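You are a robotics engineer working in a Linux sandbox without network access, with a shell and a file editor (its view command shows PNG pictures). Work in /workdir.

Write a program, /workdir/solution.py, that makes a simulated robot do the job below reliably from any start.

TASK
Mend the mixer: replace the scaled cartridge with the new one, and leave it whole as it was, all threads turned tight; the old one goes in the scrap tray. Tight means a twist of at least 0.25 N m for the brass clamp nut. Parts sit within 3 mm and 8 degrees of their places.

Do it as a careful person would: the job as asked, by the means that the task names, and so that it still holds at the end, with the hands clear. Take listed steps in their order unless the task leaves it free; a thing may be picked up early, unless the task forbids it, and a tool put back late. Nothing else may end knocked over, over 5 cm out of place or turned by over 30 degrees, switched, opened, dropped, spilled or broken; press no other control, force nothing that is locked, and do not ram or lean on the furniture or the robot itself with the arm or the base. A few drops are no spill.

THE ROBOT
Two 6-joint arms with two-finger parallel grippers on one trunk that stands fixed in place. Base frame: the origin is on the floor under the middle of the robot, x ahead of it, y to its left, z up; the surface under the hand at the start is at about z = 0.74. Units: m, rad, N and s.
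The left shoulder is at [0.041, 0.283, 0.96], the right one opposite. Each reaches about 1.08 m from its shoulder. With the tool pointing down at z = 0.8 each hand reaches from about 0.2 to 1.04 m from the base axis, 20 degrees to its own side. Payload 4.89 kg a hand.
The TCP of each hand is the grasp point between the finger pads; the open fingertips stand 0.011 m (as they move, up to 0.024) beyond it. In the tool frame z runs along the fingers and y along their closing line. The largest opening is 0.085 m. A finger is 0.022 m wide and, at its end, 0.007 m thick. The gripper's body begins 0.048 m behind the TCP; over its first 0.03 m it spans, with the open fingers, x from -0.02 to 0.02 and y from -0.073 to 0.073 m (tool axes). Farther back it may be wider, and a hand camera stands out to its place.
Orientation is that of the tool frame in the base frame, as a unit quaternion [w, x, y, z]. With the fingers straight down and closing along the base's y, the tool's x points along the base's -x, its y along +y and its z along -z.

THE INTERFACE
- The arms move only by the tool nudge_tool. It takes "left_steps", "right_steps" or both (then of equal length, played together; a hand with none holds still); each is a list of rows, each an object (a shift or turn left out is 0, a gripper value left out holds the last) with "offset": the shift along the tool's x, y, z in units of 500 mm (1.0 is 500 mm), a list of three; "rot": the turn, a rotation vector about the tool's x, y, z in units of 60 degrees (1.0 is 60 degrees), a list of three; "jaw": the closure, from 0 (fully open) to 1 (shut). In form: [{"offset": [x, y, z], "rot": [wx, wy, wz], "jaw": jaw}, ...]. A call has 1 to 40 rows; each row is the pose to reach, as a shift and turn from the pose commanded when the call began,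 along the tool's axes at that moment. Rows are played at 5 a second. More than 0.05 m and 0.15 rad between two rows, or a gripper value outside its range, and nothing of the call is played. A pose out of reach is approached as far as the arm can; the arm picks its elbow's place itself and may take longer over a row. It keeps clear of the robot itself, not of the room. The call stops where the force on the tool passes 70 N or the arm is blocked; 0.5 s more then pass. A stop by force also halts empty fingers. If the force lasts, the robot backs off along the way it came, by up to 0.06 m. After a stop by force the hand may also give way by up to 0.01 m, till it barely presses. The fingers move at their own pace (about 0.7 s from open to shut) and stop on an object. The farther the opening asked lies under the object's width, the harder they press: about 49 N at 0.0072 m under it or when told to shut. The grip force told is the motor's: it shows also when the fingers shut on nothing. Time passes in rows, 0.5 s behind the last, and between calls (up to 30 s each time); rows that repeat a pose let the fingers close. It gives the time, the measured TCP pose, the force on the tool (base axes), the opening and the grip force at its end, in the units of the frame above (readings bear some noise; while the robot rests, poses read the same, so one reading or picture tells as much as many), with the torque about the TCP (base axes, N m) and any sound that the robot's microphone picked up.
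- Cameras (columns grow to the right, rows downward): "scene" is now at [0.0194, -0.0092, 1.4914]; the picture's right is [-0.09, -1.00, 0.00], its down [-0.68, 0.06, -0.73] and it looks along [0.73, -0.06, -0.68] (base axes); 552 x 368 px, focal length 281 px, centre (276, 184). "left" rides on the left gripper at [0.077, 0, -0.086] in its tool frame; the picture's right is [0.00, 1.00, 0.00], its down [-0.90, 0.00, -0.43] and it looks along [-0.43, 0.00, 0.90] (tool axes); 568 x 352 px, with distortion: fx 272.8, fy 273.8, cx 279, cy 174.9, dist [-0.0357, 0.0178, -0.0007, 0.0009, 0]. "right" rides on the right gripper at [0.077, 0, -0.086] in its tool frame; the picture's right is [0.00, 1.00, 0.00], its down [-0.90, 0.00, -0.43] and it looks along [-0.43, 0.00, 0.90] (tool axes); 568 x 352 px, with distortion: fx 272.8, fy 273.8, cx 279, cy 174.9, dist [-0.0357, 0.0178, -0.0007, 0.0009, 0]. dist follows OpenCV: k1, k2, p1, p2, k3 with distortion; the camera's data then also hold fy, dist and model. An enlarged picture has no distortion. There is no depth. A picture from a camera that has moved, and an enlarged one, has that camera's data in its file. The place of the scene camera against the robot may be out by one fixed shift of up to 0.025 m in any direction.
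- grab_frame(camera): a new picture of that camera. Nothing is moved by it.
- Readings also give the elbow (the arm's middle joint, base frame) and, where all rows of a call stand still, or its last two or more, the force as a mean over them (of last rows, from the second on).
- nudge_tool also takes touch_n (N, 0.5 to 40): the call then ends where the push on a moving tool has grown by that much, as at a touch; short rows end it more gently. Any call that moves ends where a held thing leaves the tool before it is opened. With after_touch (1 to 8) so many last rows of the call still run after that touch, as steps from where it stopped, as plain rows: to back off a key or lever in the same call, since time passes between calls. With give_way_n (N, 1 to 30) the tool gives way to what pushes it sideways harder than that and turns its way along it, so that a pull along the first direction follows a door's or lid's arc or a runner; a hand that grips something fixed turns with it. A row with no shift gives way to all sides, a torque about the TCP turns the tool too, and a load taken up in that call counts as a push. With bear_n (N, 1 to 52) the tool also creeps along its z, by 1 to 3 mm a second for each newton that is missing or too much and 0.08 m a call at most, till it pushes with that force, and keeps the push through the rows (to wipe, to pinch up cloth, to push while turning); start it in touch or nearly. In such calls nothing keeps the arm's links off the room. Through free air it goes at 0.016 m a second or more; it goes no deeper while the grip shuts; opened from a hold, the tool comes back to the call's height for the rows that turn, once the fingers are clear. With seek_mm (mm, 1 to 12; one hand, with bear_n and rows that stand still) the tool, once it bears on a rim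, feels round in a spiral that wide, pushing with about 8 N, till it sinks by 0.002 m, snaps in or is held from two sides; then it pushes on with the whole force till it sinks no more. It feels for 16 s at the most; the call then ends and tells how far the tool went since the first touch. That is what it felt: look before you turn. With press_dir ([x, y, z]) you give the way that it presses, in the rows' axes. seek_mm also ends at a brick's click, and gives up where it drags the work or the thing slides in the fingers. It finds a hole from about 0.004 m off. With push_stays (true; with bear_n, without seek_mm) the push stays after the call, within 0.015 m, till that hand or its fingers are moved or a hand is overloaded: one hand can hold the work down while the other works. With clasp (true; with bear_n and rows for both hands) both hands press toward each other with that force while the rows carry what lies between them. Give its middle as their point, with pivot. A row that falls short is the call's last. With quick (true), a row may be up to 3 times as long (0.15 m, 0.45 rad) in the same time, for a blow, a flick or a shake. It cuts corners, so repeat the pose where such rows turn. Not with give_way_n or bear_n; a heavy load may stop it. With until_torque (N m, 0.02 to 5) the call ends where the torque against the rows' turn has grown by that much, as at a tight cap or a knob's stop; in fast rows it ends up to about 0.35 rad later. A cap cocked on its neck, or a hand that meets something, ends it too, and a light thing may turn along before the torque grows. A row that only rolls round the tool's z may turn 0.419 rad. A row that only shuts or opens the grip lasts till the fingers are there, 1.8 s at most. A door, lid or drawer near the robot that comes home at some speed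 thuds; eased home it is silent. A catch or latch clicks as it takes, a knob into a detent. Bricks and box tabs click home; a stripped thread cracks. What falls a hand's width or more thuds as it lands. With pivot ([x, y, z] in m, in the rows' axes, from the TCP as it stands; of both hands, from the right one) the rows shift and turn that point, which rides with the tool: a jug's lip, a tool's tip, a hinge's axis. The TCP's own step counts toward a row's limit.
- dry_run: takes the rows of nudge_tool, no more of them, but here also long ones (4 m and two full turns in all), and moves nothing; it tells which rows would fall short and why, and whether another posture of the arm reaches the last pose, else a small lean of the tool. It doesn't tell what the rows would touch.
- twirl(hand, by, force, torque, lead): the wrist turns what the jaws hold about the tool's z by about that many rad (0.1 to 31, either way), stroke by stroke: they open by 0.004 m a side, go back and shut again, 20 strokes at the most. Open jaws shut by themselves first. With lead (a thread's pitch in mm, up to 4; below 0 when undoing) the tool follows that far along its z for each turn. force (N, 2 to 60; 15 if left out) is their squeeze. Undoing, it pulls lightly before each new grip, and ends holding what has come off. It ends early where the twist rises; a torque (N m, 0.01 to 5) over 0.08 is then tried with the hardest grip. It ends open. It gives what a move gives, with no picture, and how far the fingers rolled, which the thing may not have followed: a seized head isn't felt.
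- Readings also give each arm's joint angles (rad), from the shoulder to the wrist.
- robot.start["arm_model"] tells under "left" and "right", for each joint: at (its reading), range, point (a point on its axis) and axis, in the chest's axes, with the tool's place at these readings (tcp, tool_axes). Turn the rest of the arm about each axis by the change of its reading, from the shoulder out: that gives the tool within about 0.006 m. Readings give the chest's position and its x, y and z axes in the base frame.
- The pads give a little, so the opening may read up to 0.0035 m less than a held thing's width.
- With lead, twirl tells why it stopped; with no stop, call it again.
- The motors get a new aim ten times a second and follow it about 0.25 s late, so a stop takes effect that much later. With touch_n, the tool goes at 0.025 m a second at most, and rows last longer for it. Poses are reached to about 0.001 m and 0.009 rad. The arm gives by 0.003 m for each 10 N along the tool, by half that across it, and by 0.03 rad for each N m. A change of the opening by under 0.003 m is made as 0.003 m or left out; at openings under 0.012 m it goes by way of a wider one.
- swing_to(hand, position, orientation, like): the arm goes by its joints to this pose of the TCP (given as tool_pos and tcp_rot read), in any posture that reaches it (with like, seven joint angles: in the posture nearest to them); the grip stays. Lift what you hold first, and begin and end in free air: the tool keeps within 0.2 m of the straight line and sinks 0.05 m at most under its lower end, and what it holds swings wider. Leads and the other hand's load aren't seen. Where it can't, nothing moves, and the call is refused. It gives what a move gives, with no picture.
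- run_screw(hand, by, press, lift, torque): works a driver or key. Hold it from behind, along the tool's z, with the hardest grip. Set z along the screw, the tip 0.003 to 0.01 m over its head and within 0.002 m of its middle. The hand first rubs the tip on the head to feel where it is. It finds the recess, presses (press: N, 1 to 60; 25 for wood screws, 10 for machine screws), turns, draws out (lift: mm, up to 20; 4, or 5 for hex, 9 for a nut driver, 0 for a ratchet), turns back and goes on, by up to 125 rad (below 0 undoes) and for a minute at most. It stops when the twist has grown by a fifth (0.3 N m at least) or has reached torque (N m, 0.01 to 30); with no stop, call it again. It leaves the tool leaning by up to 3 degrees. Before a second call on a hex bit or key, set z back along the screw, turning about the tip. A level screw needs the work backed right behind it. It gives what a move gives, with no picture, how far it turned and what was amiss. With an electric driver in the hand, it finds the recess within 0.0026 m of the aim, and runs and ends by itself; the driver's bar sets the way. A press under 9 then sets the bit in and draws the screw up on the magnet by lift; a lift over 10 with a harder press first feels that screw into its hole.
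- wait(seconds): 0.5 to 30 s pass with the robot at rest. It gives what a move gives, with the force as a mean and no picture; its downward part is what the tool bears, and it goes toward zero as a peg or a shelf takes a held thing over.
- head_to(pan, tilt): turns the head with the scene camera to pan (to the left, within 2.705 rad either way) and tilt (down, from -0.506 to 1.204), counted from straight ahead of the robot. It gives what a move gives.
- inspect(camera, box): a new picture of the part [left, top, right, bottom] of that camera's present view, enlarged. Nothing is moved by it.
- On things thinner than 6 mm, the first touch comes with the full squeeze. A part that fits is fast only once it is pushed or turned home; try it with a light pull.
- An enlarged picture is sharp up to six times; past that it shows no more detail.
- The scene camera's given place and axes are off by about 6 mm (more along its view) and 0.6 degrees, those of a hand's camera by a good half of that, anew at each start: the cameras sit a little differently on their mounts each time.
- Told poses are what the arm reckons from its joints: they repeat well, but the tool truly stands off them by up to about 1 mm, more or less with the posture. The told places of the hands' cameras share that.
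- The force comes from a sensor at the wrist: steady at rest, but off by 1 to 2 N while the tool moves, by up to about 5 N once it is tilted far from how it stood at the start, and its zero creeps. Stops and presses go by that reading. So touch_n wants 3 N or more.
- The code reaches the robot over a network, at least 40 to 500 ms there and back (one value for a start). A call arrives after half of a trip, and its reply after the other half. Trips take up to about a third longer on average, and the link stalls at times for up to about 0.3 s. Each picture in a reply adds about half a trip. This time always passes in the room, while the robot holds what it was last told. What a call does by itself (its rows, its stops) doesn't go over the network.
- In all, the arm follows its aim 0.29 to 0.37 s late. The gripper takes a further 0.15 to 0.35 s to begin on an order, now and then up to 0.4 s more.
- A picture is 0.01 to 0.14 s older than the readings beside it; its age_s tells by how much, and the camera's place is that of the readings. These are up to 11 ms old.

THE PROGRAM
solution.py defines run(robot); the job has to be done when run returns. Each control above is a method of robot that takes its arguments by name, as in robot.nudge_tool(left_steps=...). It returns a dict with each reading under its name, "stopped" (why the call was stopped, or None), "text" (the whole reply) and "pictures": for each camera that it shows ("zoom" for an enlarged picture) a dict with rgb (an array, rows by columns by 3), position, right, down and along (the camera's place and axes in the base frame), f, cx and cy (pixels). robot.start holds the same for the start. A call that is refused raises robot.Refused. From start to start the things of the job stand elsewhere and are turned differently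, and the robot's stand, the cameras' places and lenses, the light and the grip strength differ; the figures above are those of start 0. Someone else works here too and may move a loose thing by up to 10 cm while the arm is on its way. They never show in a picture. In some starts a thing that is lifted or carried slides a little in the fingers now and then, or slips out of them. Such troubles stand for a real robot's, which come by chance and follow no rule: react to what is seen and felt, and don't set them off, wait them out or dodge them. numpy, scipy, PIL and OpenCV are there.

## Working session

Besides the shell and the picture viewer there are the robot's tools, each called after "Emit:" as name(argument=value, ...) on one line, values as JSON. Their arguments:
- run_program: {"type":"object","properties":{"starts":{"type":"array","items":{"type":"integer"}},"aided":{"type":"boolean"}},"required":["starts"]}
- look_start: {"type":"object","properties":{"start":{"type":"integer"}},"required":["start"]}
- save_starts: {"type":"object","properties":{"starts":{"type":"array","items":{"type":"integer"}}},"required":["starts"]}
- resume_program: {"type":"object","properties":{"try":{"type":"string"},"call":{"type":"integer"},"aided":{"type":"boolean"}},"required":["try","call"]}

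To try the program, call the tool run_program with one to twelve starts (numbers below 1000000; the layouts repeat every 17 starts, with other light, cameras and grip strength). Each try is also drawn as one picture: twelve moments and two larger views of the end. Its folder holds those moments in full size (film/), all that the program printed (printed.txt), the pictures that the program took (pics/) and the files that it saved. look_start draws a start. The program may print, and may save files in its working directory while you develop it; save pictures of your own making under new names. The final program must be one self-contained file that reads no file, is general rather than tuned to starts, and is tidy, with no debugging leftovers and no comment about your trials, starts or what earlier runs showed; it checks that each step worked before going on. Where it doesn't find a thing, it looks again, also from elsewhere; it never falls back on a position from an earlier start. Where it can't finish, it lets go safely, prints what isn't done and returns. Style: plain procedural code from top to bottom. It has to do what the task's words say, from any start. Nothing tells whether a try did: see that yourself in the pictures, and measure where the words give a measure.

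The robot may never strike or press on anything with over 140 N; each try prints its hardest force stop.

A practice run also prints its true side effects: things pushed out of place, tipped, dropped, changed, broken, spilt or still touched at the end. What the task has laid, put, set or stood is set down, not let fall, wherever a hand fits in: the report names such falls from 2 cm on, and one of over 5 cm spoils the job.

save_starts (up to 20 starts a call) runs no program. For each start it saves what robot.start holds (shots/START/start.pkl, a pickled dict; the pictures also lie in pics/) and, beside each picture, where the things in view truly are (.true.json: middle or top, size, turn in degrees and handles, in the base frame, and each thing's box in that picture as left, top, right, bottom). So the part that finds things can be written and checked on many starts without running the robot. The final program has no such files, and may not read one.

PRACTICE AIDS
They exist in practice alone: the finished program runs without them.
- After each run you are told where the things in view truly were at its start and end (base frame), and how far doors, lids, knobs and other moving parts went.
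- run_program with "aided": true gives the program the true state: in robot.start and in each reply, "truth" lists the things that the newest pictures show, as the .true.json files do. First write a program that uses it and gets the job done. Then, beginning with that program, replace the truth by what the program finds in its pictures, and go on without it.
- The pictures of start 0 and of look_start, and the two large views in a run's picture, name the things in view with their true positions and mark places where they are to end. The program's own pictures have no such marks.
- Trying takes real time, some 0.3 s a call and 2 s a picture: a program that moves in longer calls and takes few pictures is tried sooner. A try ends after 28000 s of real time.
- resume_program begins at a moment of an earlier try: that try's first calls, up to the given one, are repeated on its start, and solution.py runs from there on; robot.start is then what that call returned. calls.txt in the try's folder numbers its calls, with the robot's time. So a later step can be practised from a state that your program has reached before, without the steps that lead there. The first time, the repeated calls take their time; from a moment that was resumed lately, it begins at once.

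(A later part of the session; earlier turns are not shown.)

View /workdir/runs/034_start218/film.png

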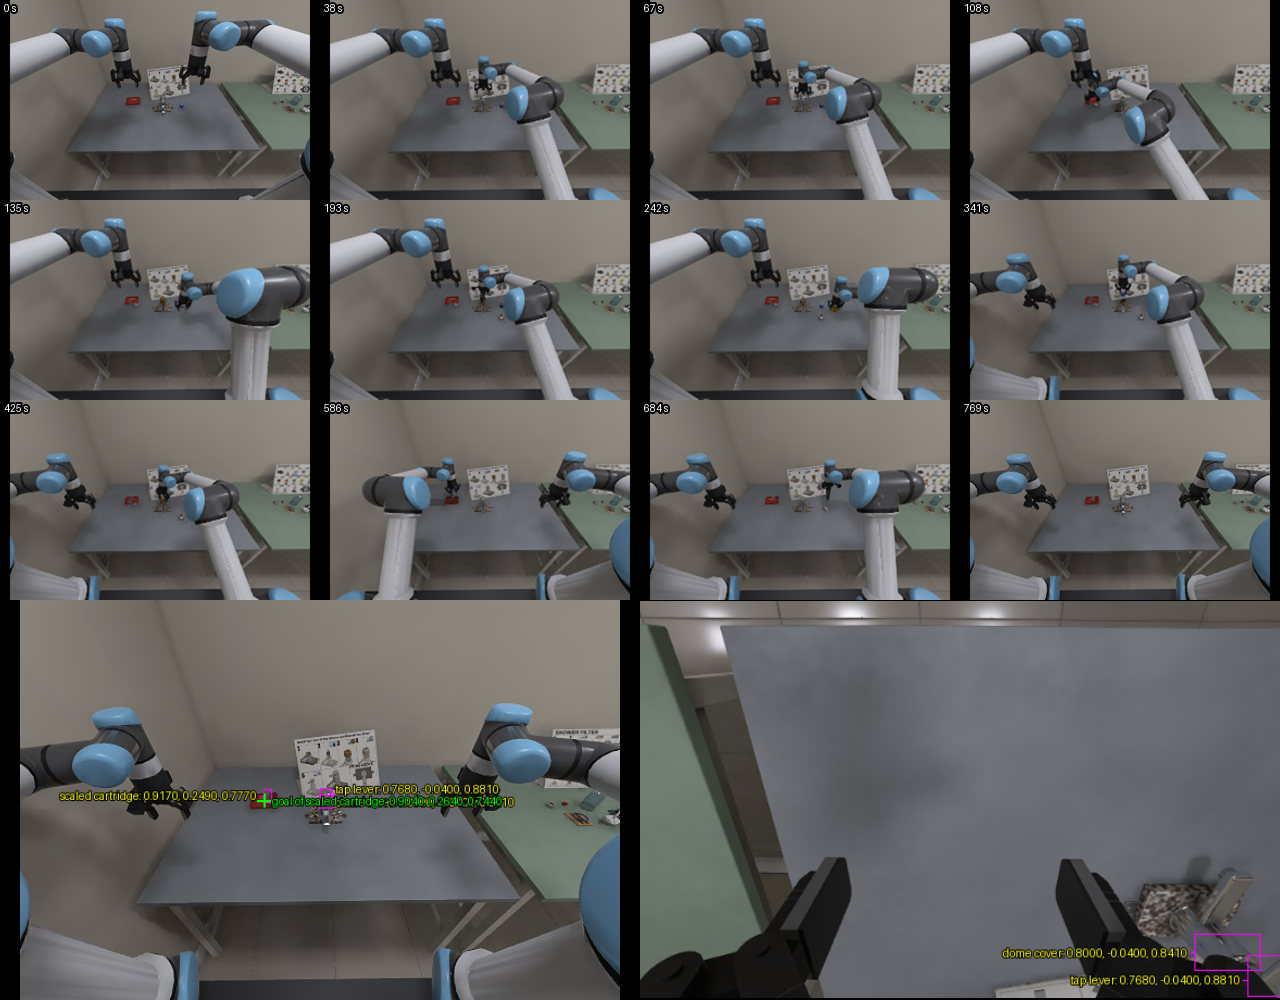

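View /workdir/runs/034_start214/film.png

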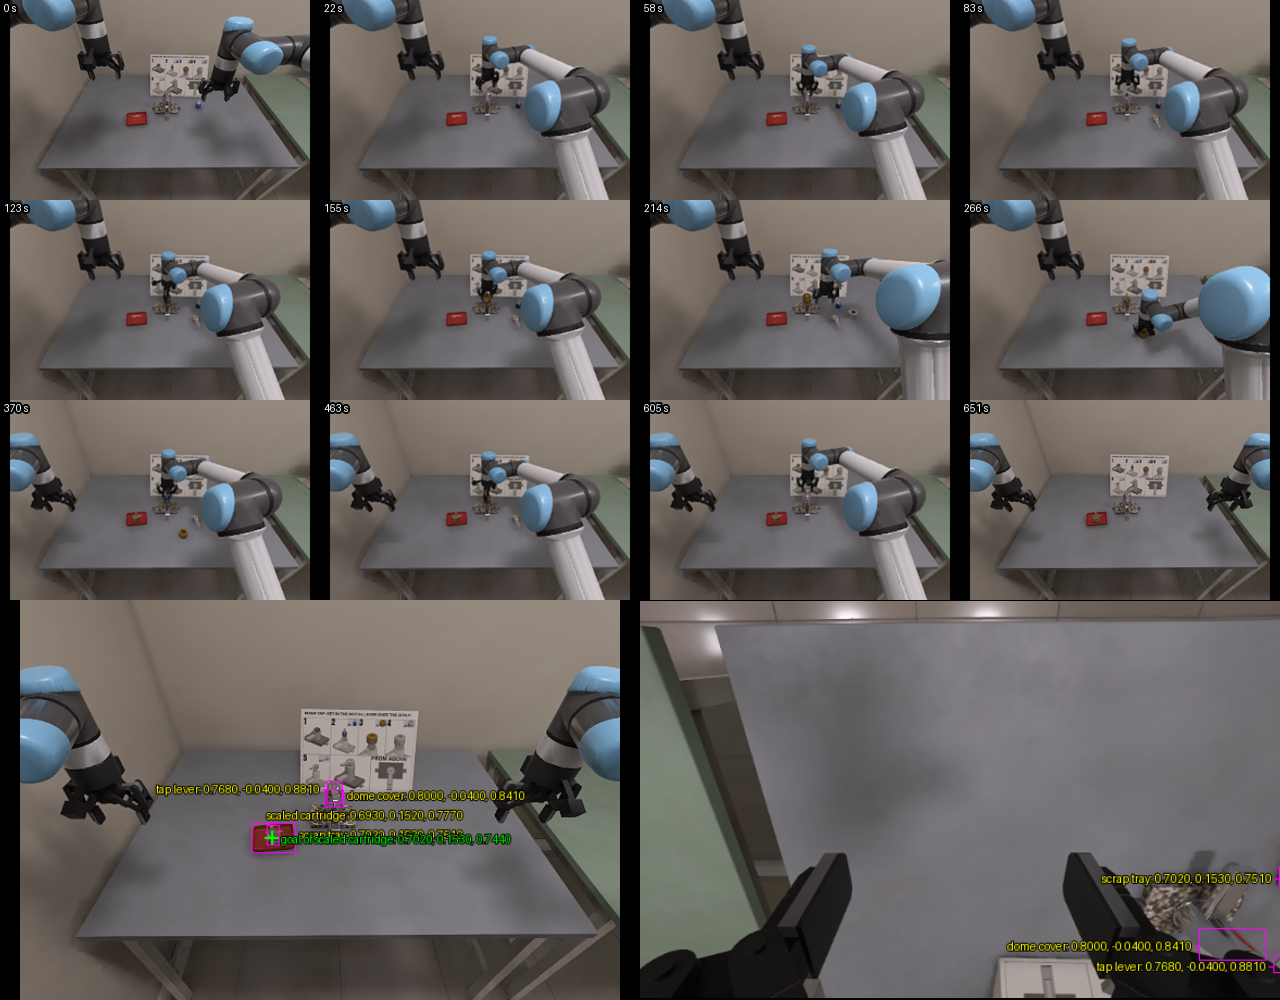

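View /workdir/runs/032_start212/film.png

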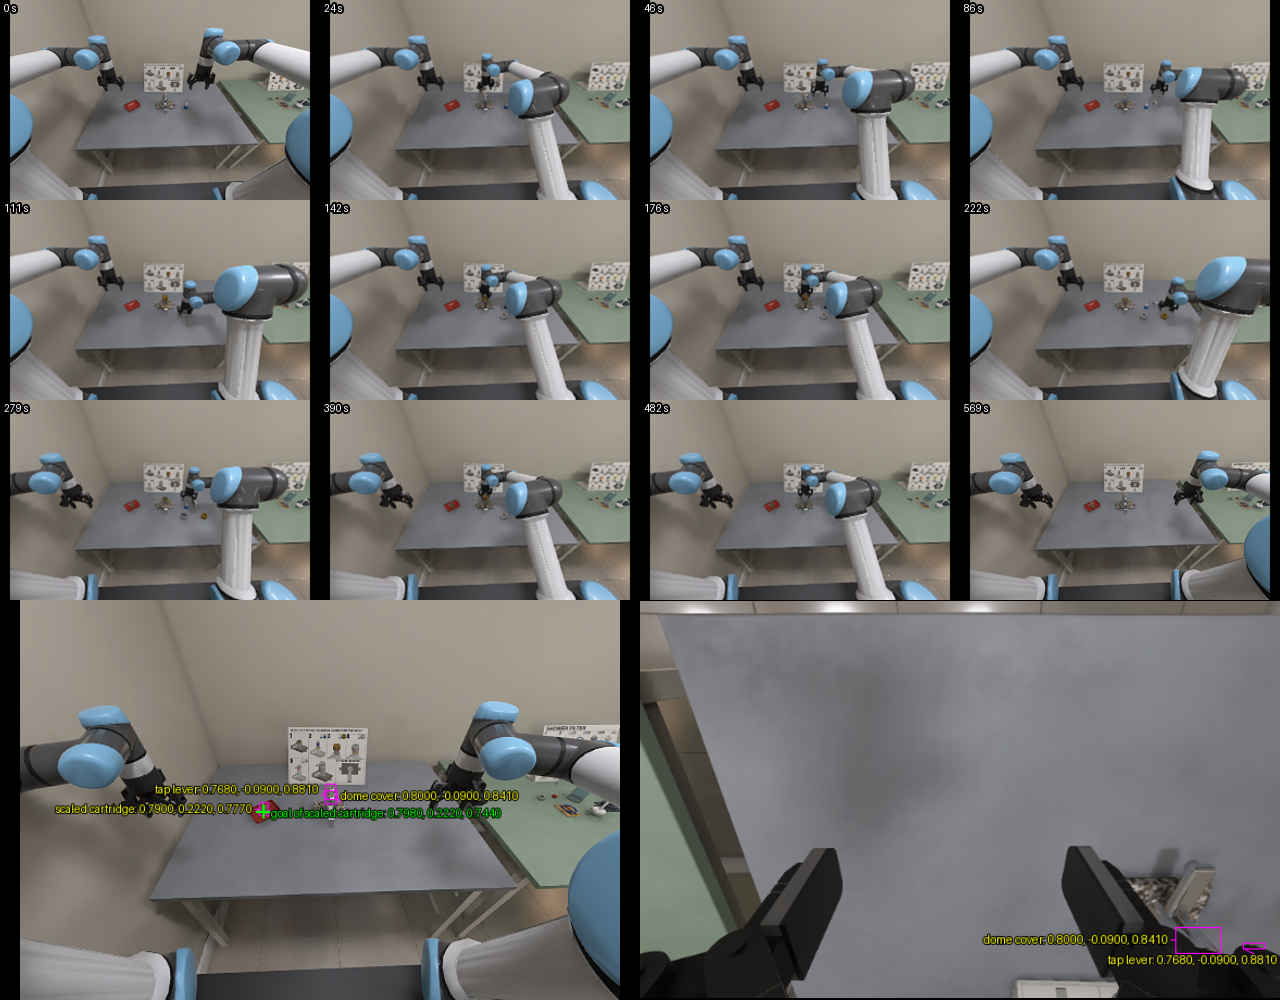

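View /workdir/runs/032_start205/film.png

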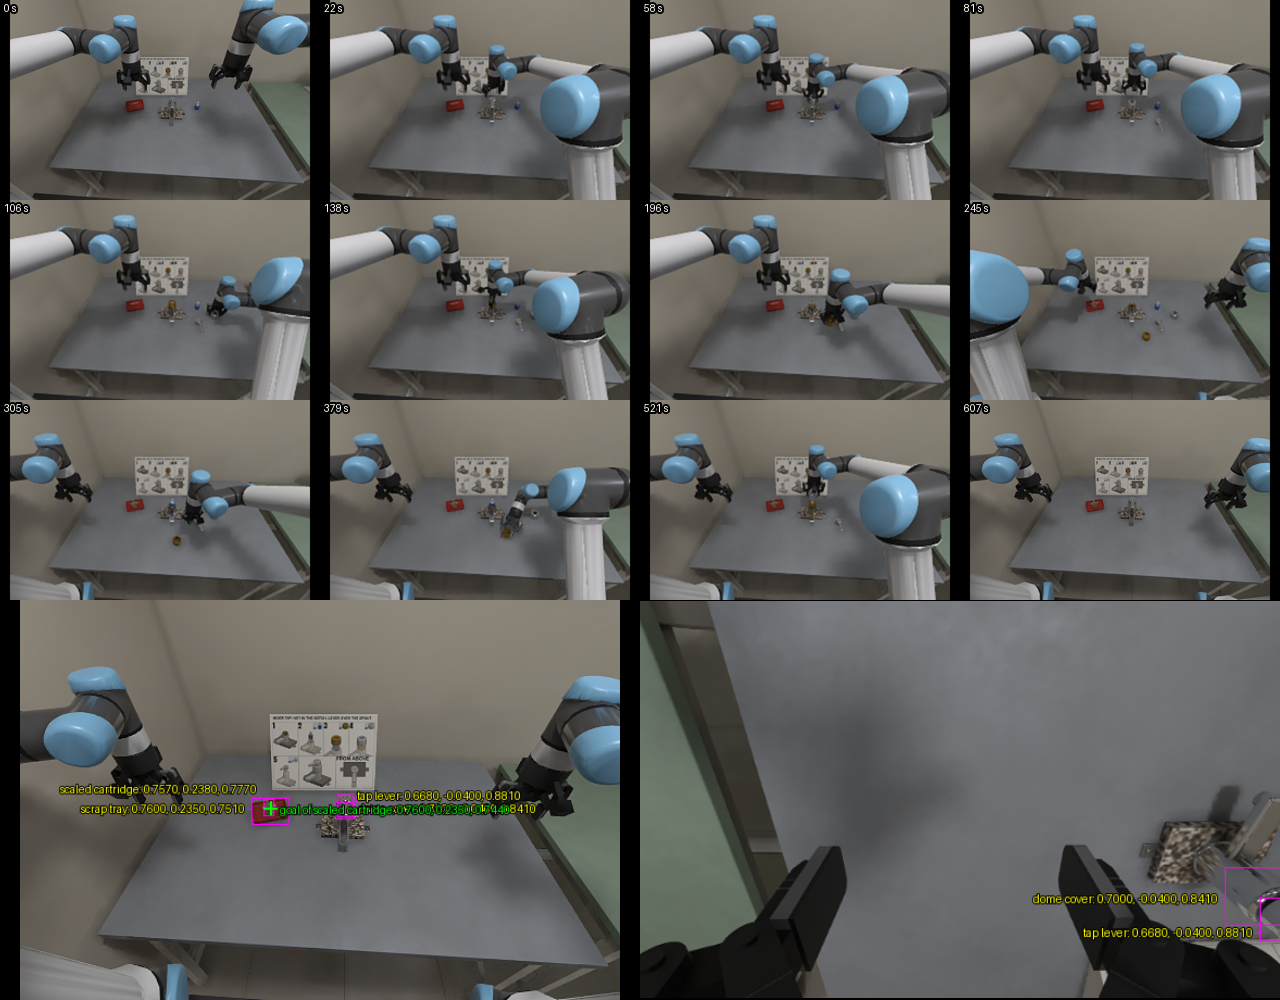

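```bash
cd /workdir && grep -H "Trying\|Stopped\|aren't clear" runs/032_*/printed.txt runs/034_*/printed.txt; for d in runs/032_* runs/034_*; do echo -n "$(grep -c Done $d/printed.txt):$(md5sum < $d/solution.py | cut -c1-4) "; done; echo; ls runs/034_start218/pics | grep png | tr '\n' ' '; echo; ls runs/034_start218/film; ls runs/032_start212/pics | grep png | tr '\n' ' '
```

```text
runs/032_start202/printed.txt:Trying again: the old cartridge isn't in the tray
runs/032_start205/printed.txt:Trying again: the clamp nut slipped out of the fingers
runs/034_start214/printed.txt:Trying again: the clamp nut slipped out of the fingers
runs/034_start214/printed.txt:Trying again: the new cartridge sat badly in the fingers
runs/034_start214/printed.txt:Trying again: the lever slipped out of the fingers
runs/034_start218/printed.txt:Trying again: the lever slipped out of the fingers
runs/034_start218/printed.txt:Trying again: the lever sat badly in the fingers
runs/034_start218/printed.txt:Trying again: the lever slipped out of the fingers
runs/034_start219/printed.txt:Trying again: the new cartridge's key isn't in the notch
9:de4f 9:de4f 9:de4f 9:de4f 9:de4f 9:de4f 9:de4f 9:de4f 9:de4f 9:de4f 9:de4f 9:de4f 9:de4f 9:de4f 9:de4f 9:de4f 9:de4f 9:de4f 9:de4f 9:de4f 9:de4f 9:de4f 9:de4f 9:de4f 
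000_left.png 000_right.png 000_scene.png 003_zoom.png 004_zoom.png 005_zoom.png 006_zoom.png 010_zoom.png 013_zoom.png 017_zoom.png 021_zoom.png 027_zoom.png 033_zoom.png 036_zoom.png 041_zoom.png 044_zoom.png 048_zoom.png 050_zoom.png 068_zoom.png 071_zoom.png 075_zoom.png 078_zoom.png 081_zoom.png 085_zoom.png 088_zoom.png 091_zoom.png 110_zoom.png 115_zoom.png 170_zoom.png 174_zoom.png 194_zoom.png 198_zoom.png 202_zoom.png 205_zoom.png 210_zoom.png 213_zoom.png 219_zoom.png 227_zoom.png 246_zoom.png 249_zoom.png 256_zoom.png 305_zoom.png 308_zoom.png 315_zoom.png 331_zoom.png 348_zoom.png 351_zoom.png 358_zoom.png 362_zoom.png 366_zoom.png 369_zoom.png 373_zoom.png 376_zoom.png 382_zoom.png 386_zoom.png 391_zoom.png 397_zoom.png 405_zoom.png 409_zoom.png 412_zoom.png 415_zoom.png 418_zoom.png 424_zoom.png 438_zoom.png 457_zoom.png 
00_0s.png
01_38s.png
02_67s.png
03_108s.png
04_135s.png
05_193s.png
06_242s.png
07_341s.png
08_425s.png
09_586s.png
10_684s.png
11_769s.png
000_left.png 000_right.png 000_scene.png 003_zoom.png 004_zoom.png 005_zoom.png 006_zoom.png 010_zoom.png 013_zoom.png 017_zoom.png 021_zoom.png 027_zoom.png 032_zoom.png 036_zoom.png 041_zoom.png 044_zoom.png 048_zoom.png 050_zoom.png 066_zoom.png 071_zoom.png 090_zoom.png 095_zoom.png 152_zoom.png 156_zoom.png 177_zoom.png 180_zoom.png 185_zoom.png 188_zoom.png 193_zoom.png 197_zoom.png 202_zoom.png 209_zoom.png 227_zoom.png 230_zoom.png 237_zoom.png 289_zoom.png 292_zoom.png 299_zoom.png 315_zoom.png 332_zoom.png 336_zoom.png 343_zoom.png 357_zoom.png 
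```

```bash
cd /workdir && python3 -c "
from PIL import Image, ImageDraw
items=[('034_start218',n) for n in ['021','068','071','075','078','081','085','088','091','194','205','358','362','366','369','373','376','382','386','391','397','457']]+[('032_start212','227'),('032_start212','299')]
W,H=340,211
sheet=Image.new('RGB',(W*4,H*6))
for i,(r,n) in enumerate(items):
    im=Image.open(f'runs/{r}/pics/{n}_zoom.png').convert('RGB').resize((W,H))
    ImageDraw.Draw(im).text((4,4),r[-3:]+' '+n,fill=(255,255,0))
    sheet.paste(im,((i%4)*W,(i//4)*H))
sheet.save('/tmp/s218.png')
"
```

```text
(no output)
```

View /tmp/s218.png

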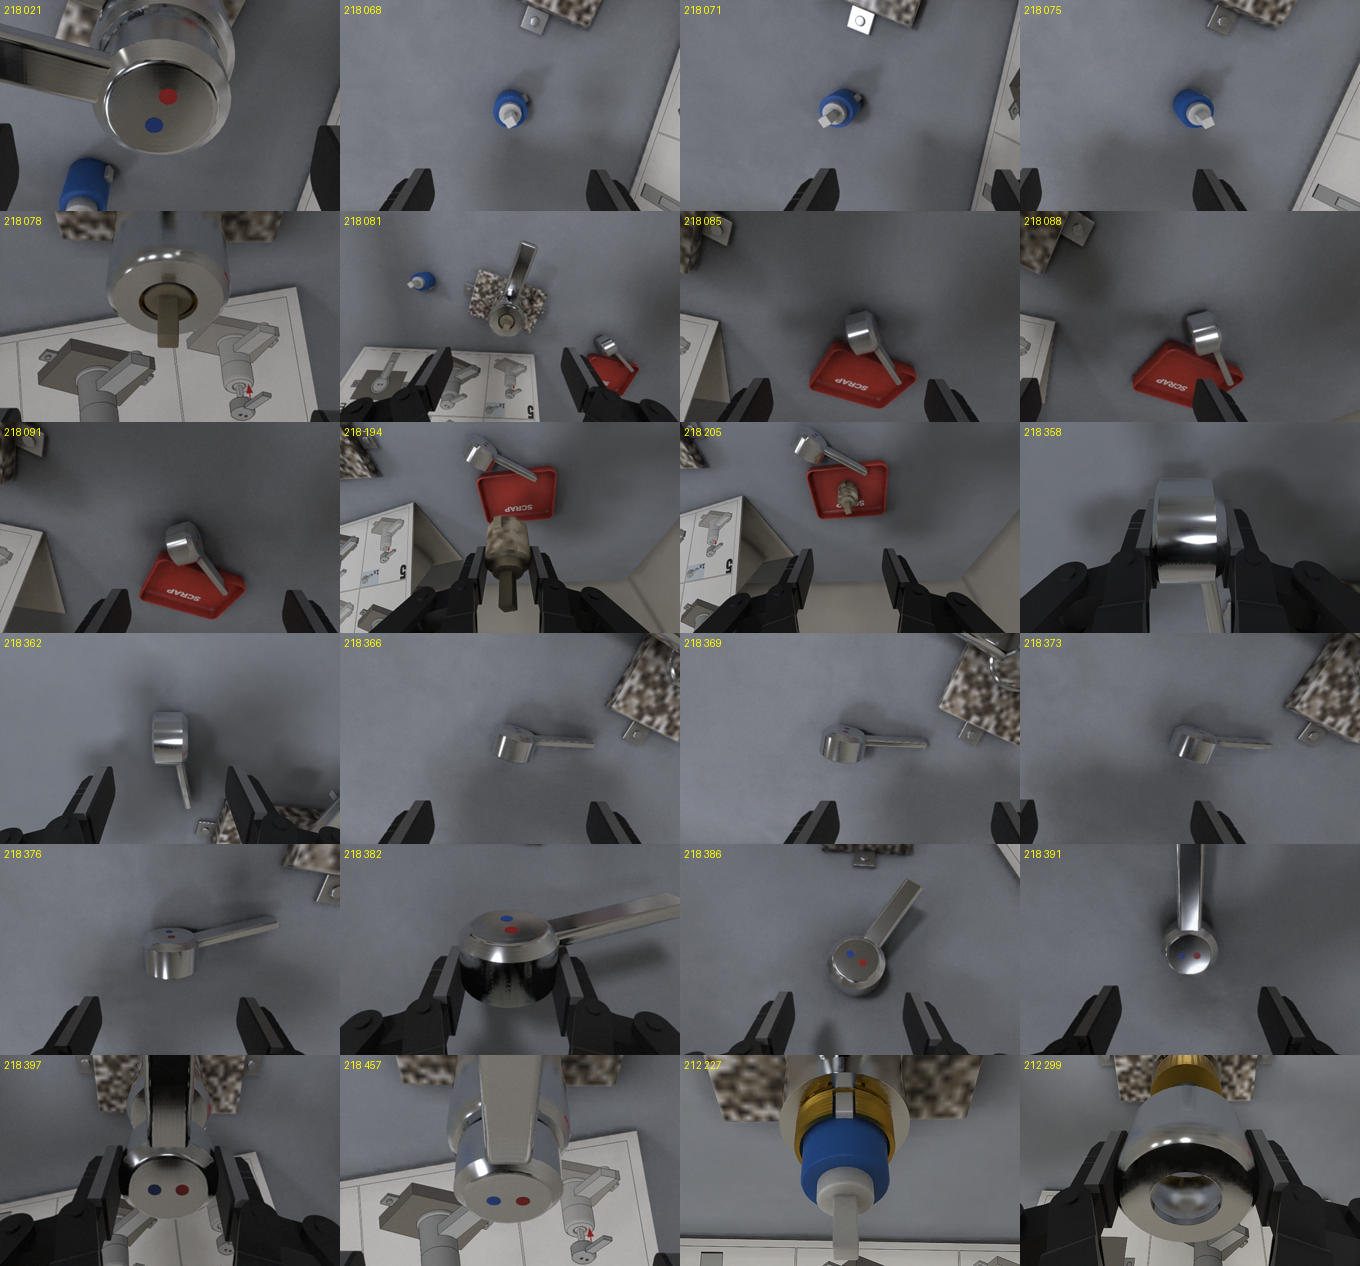

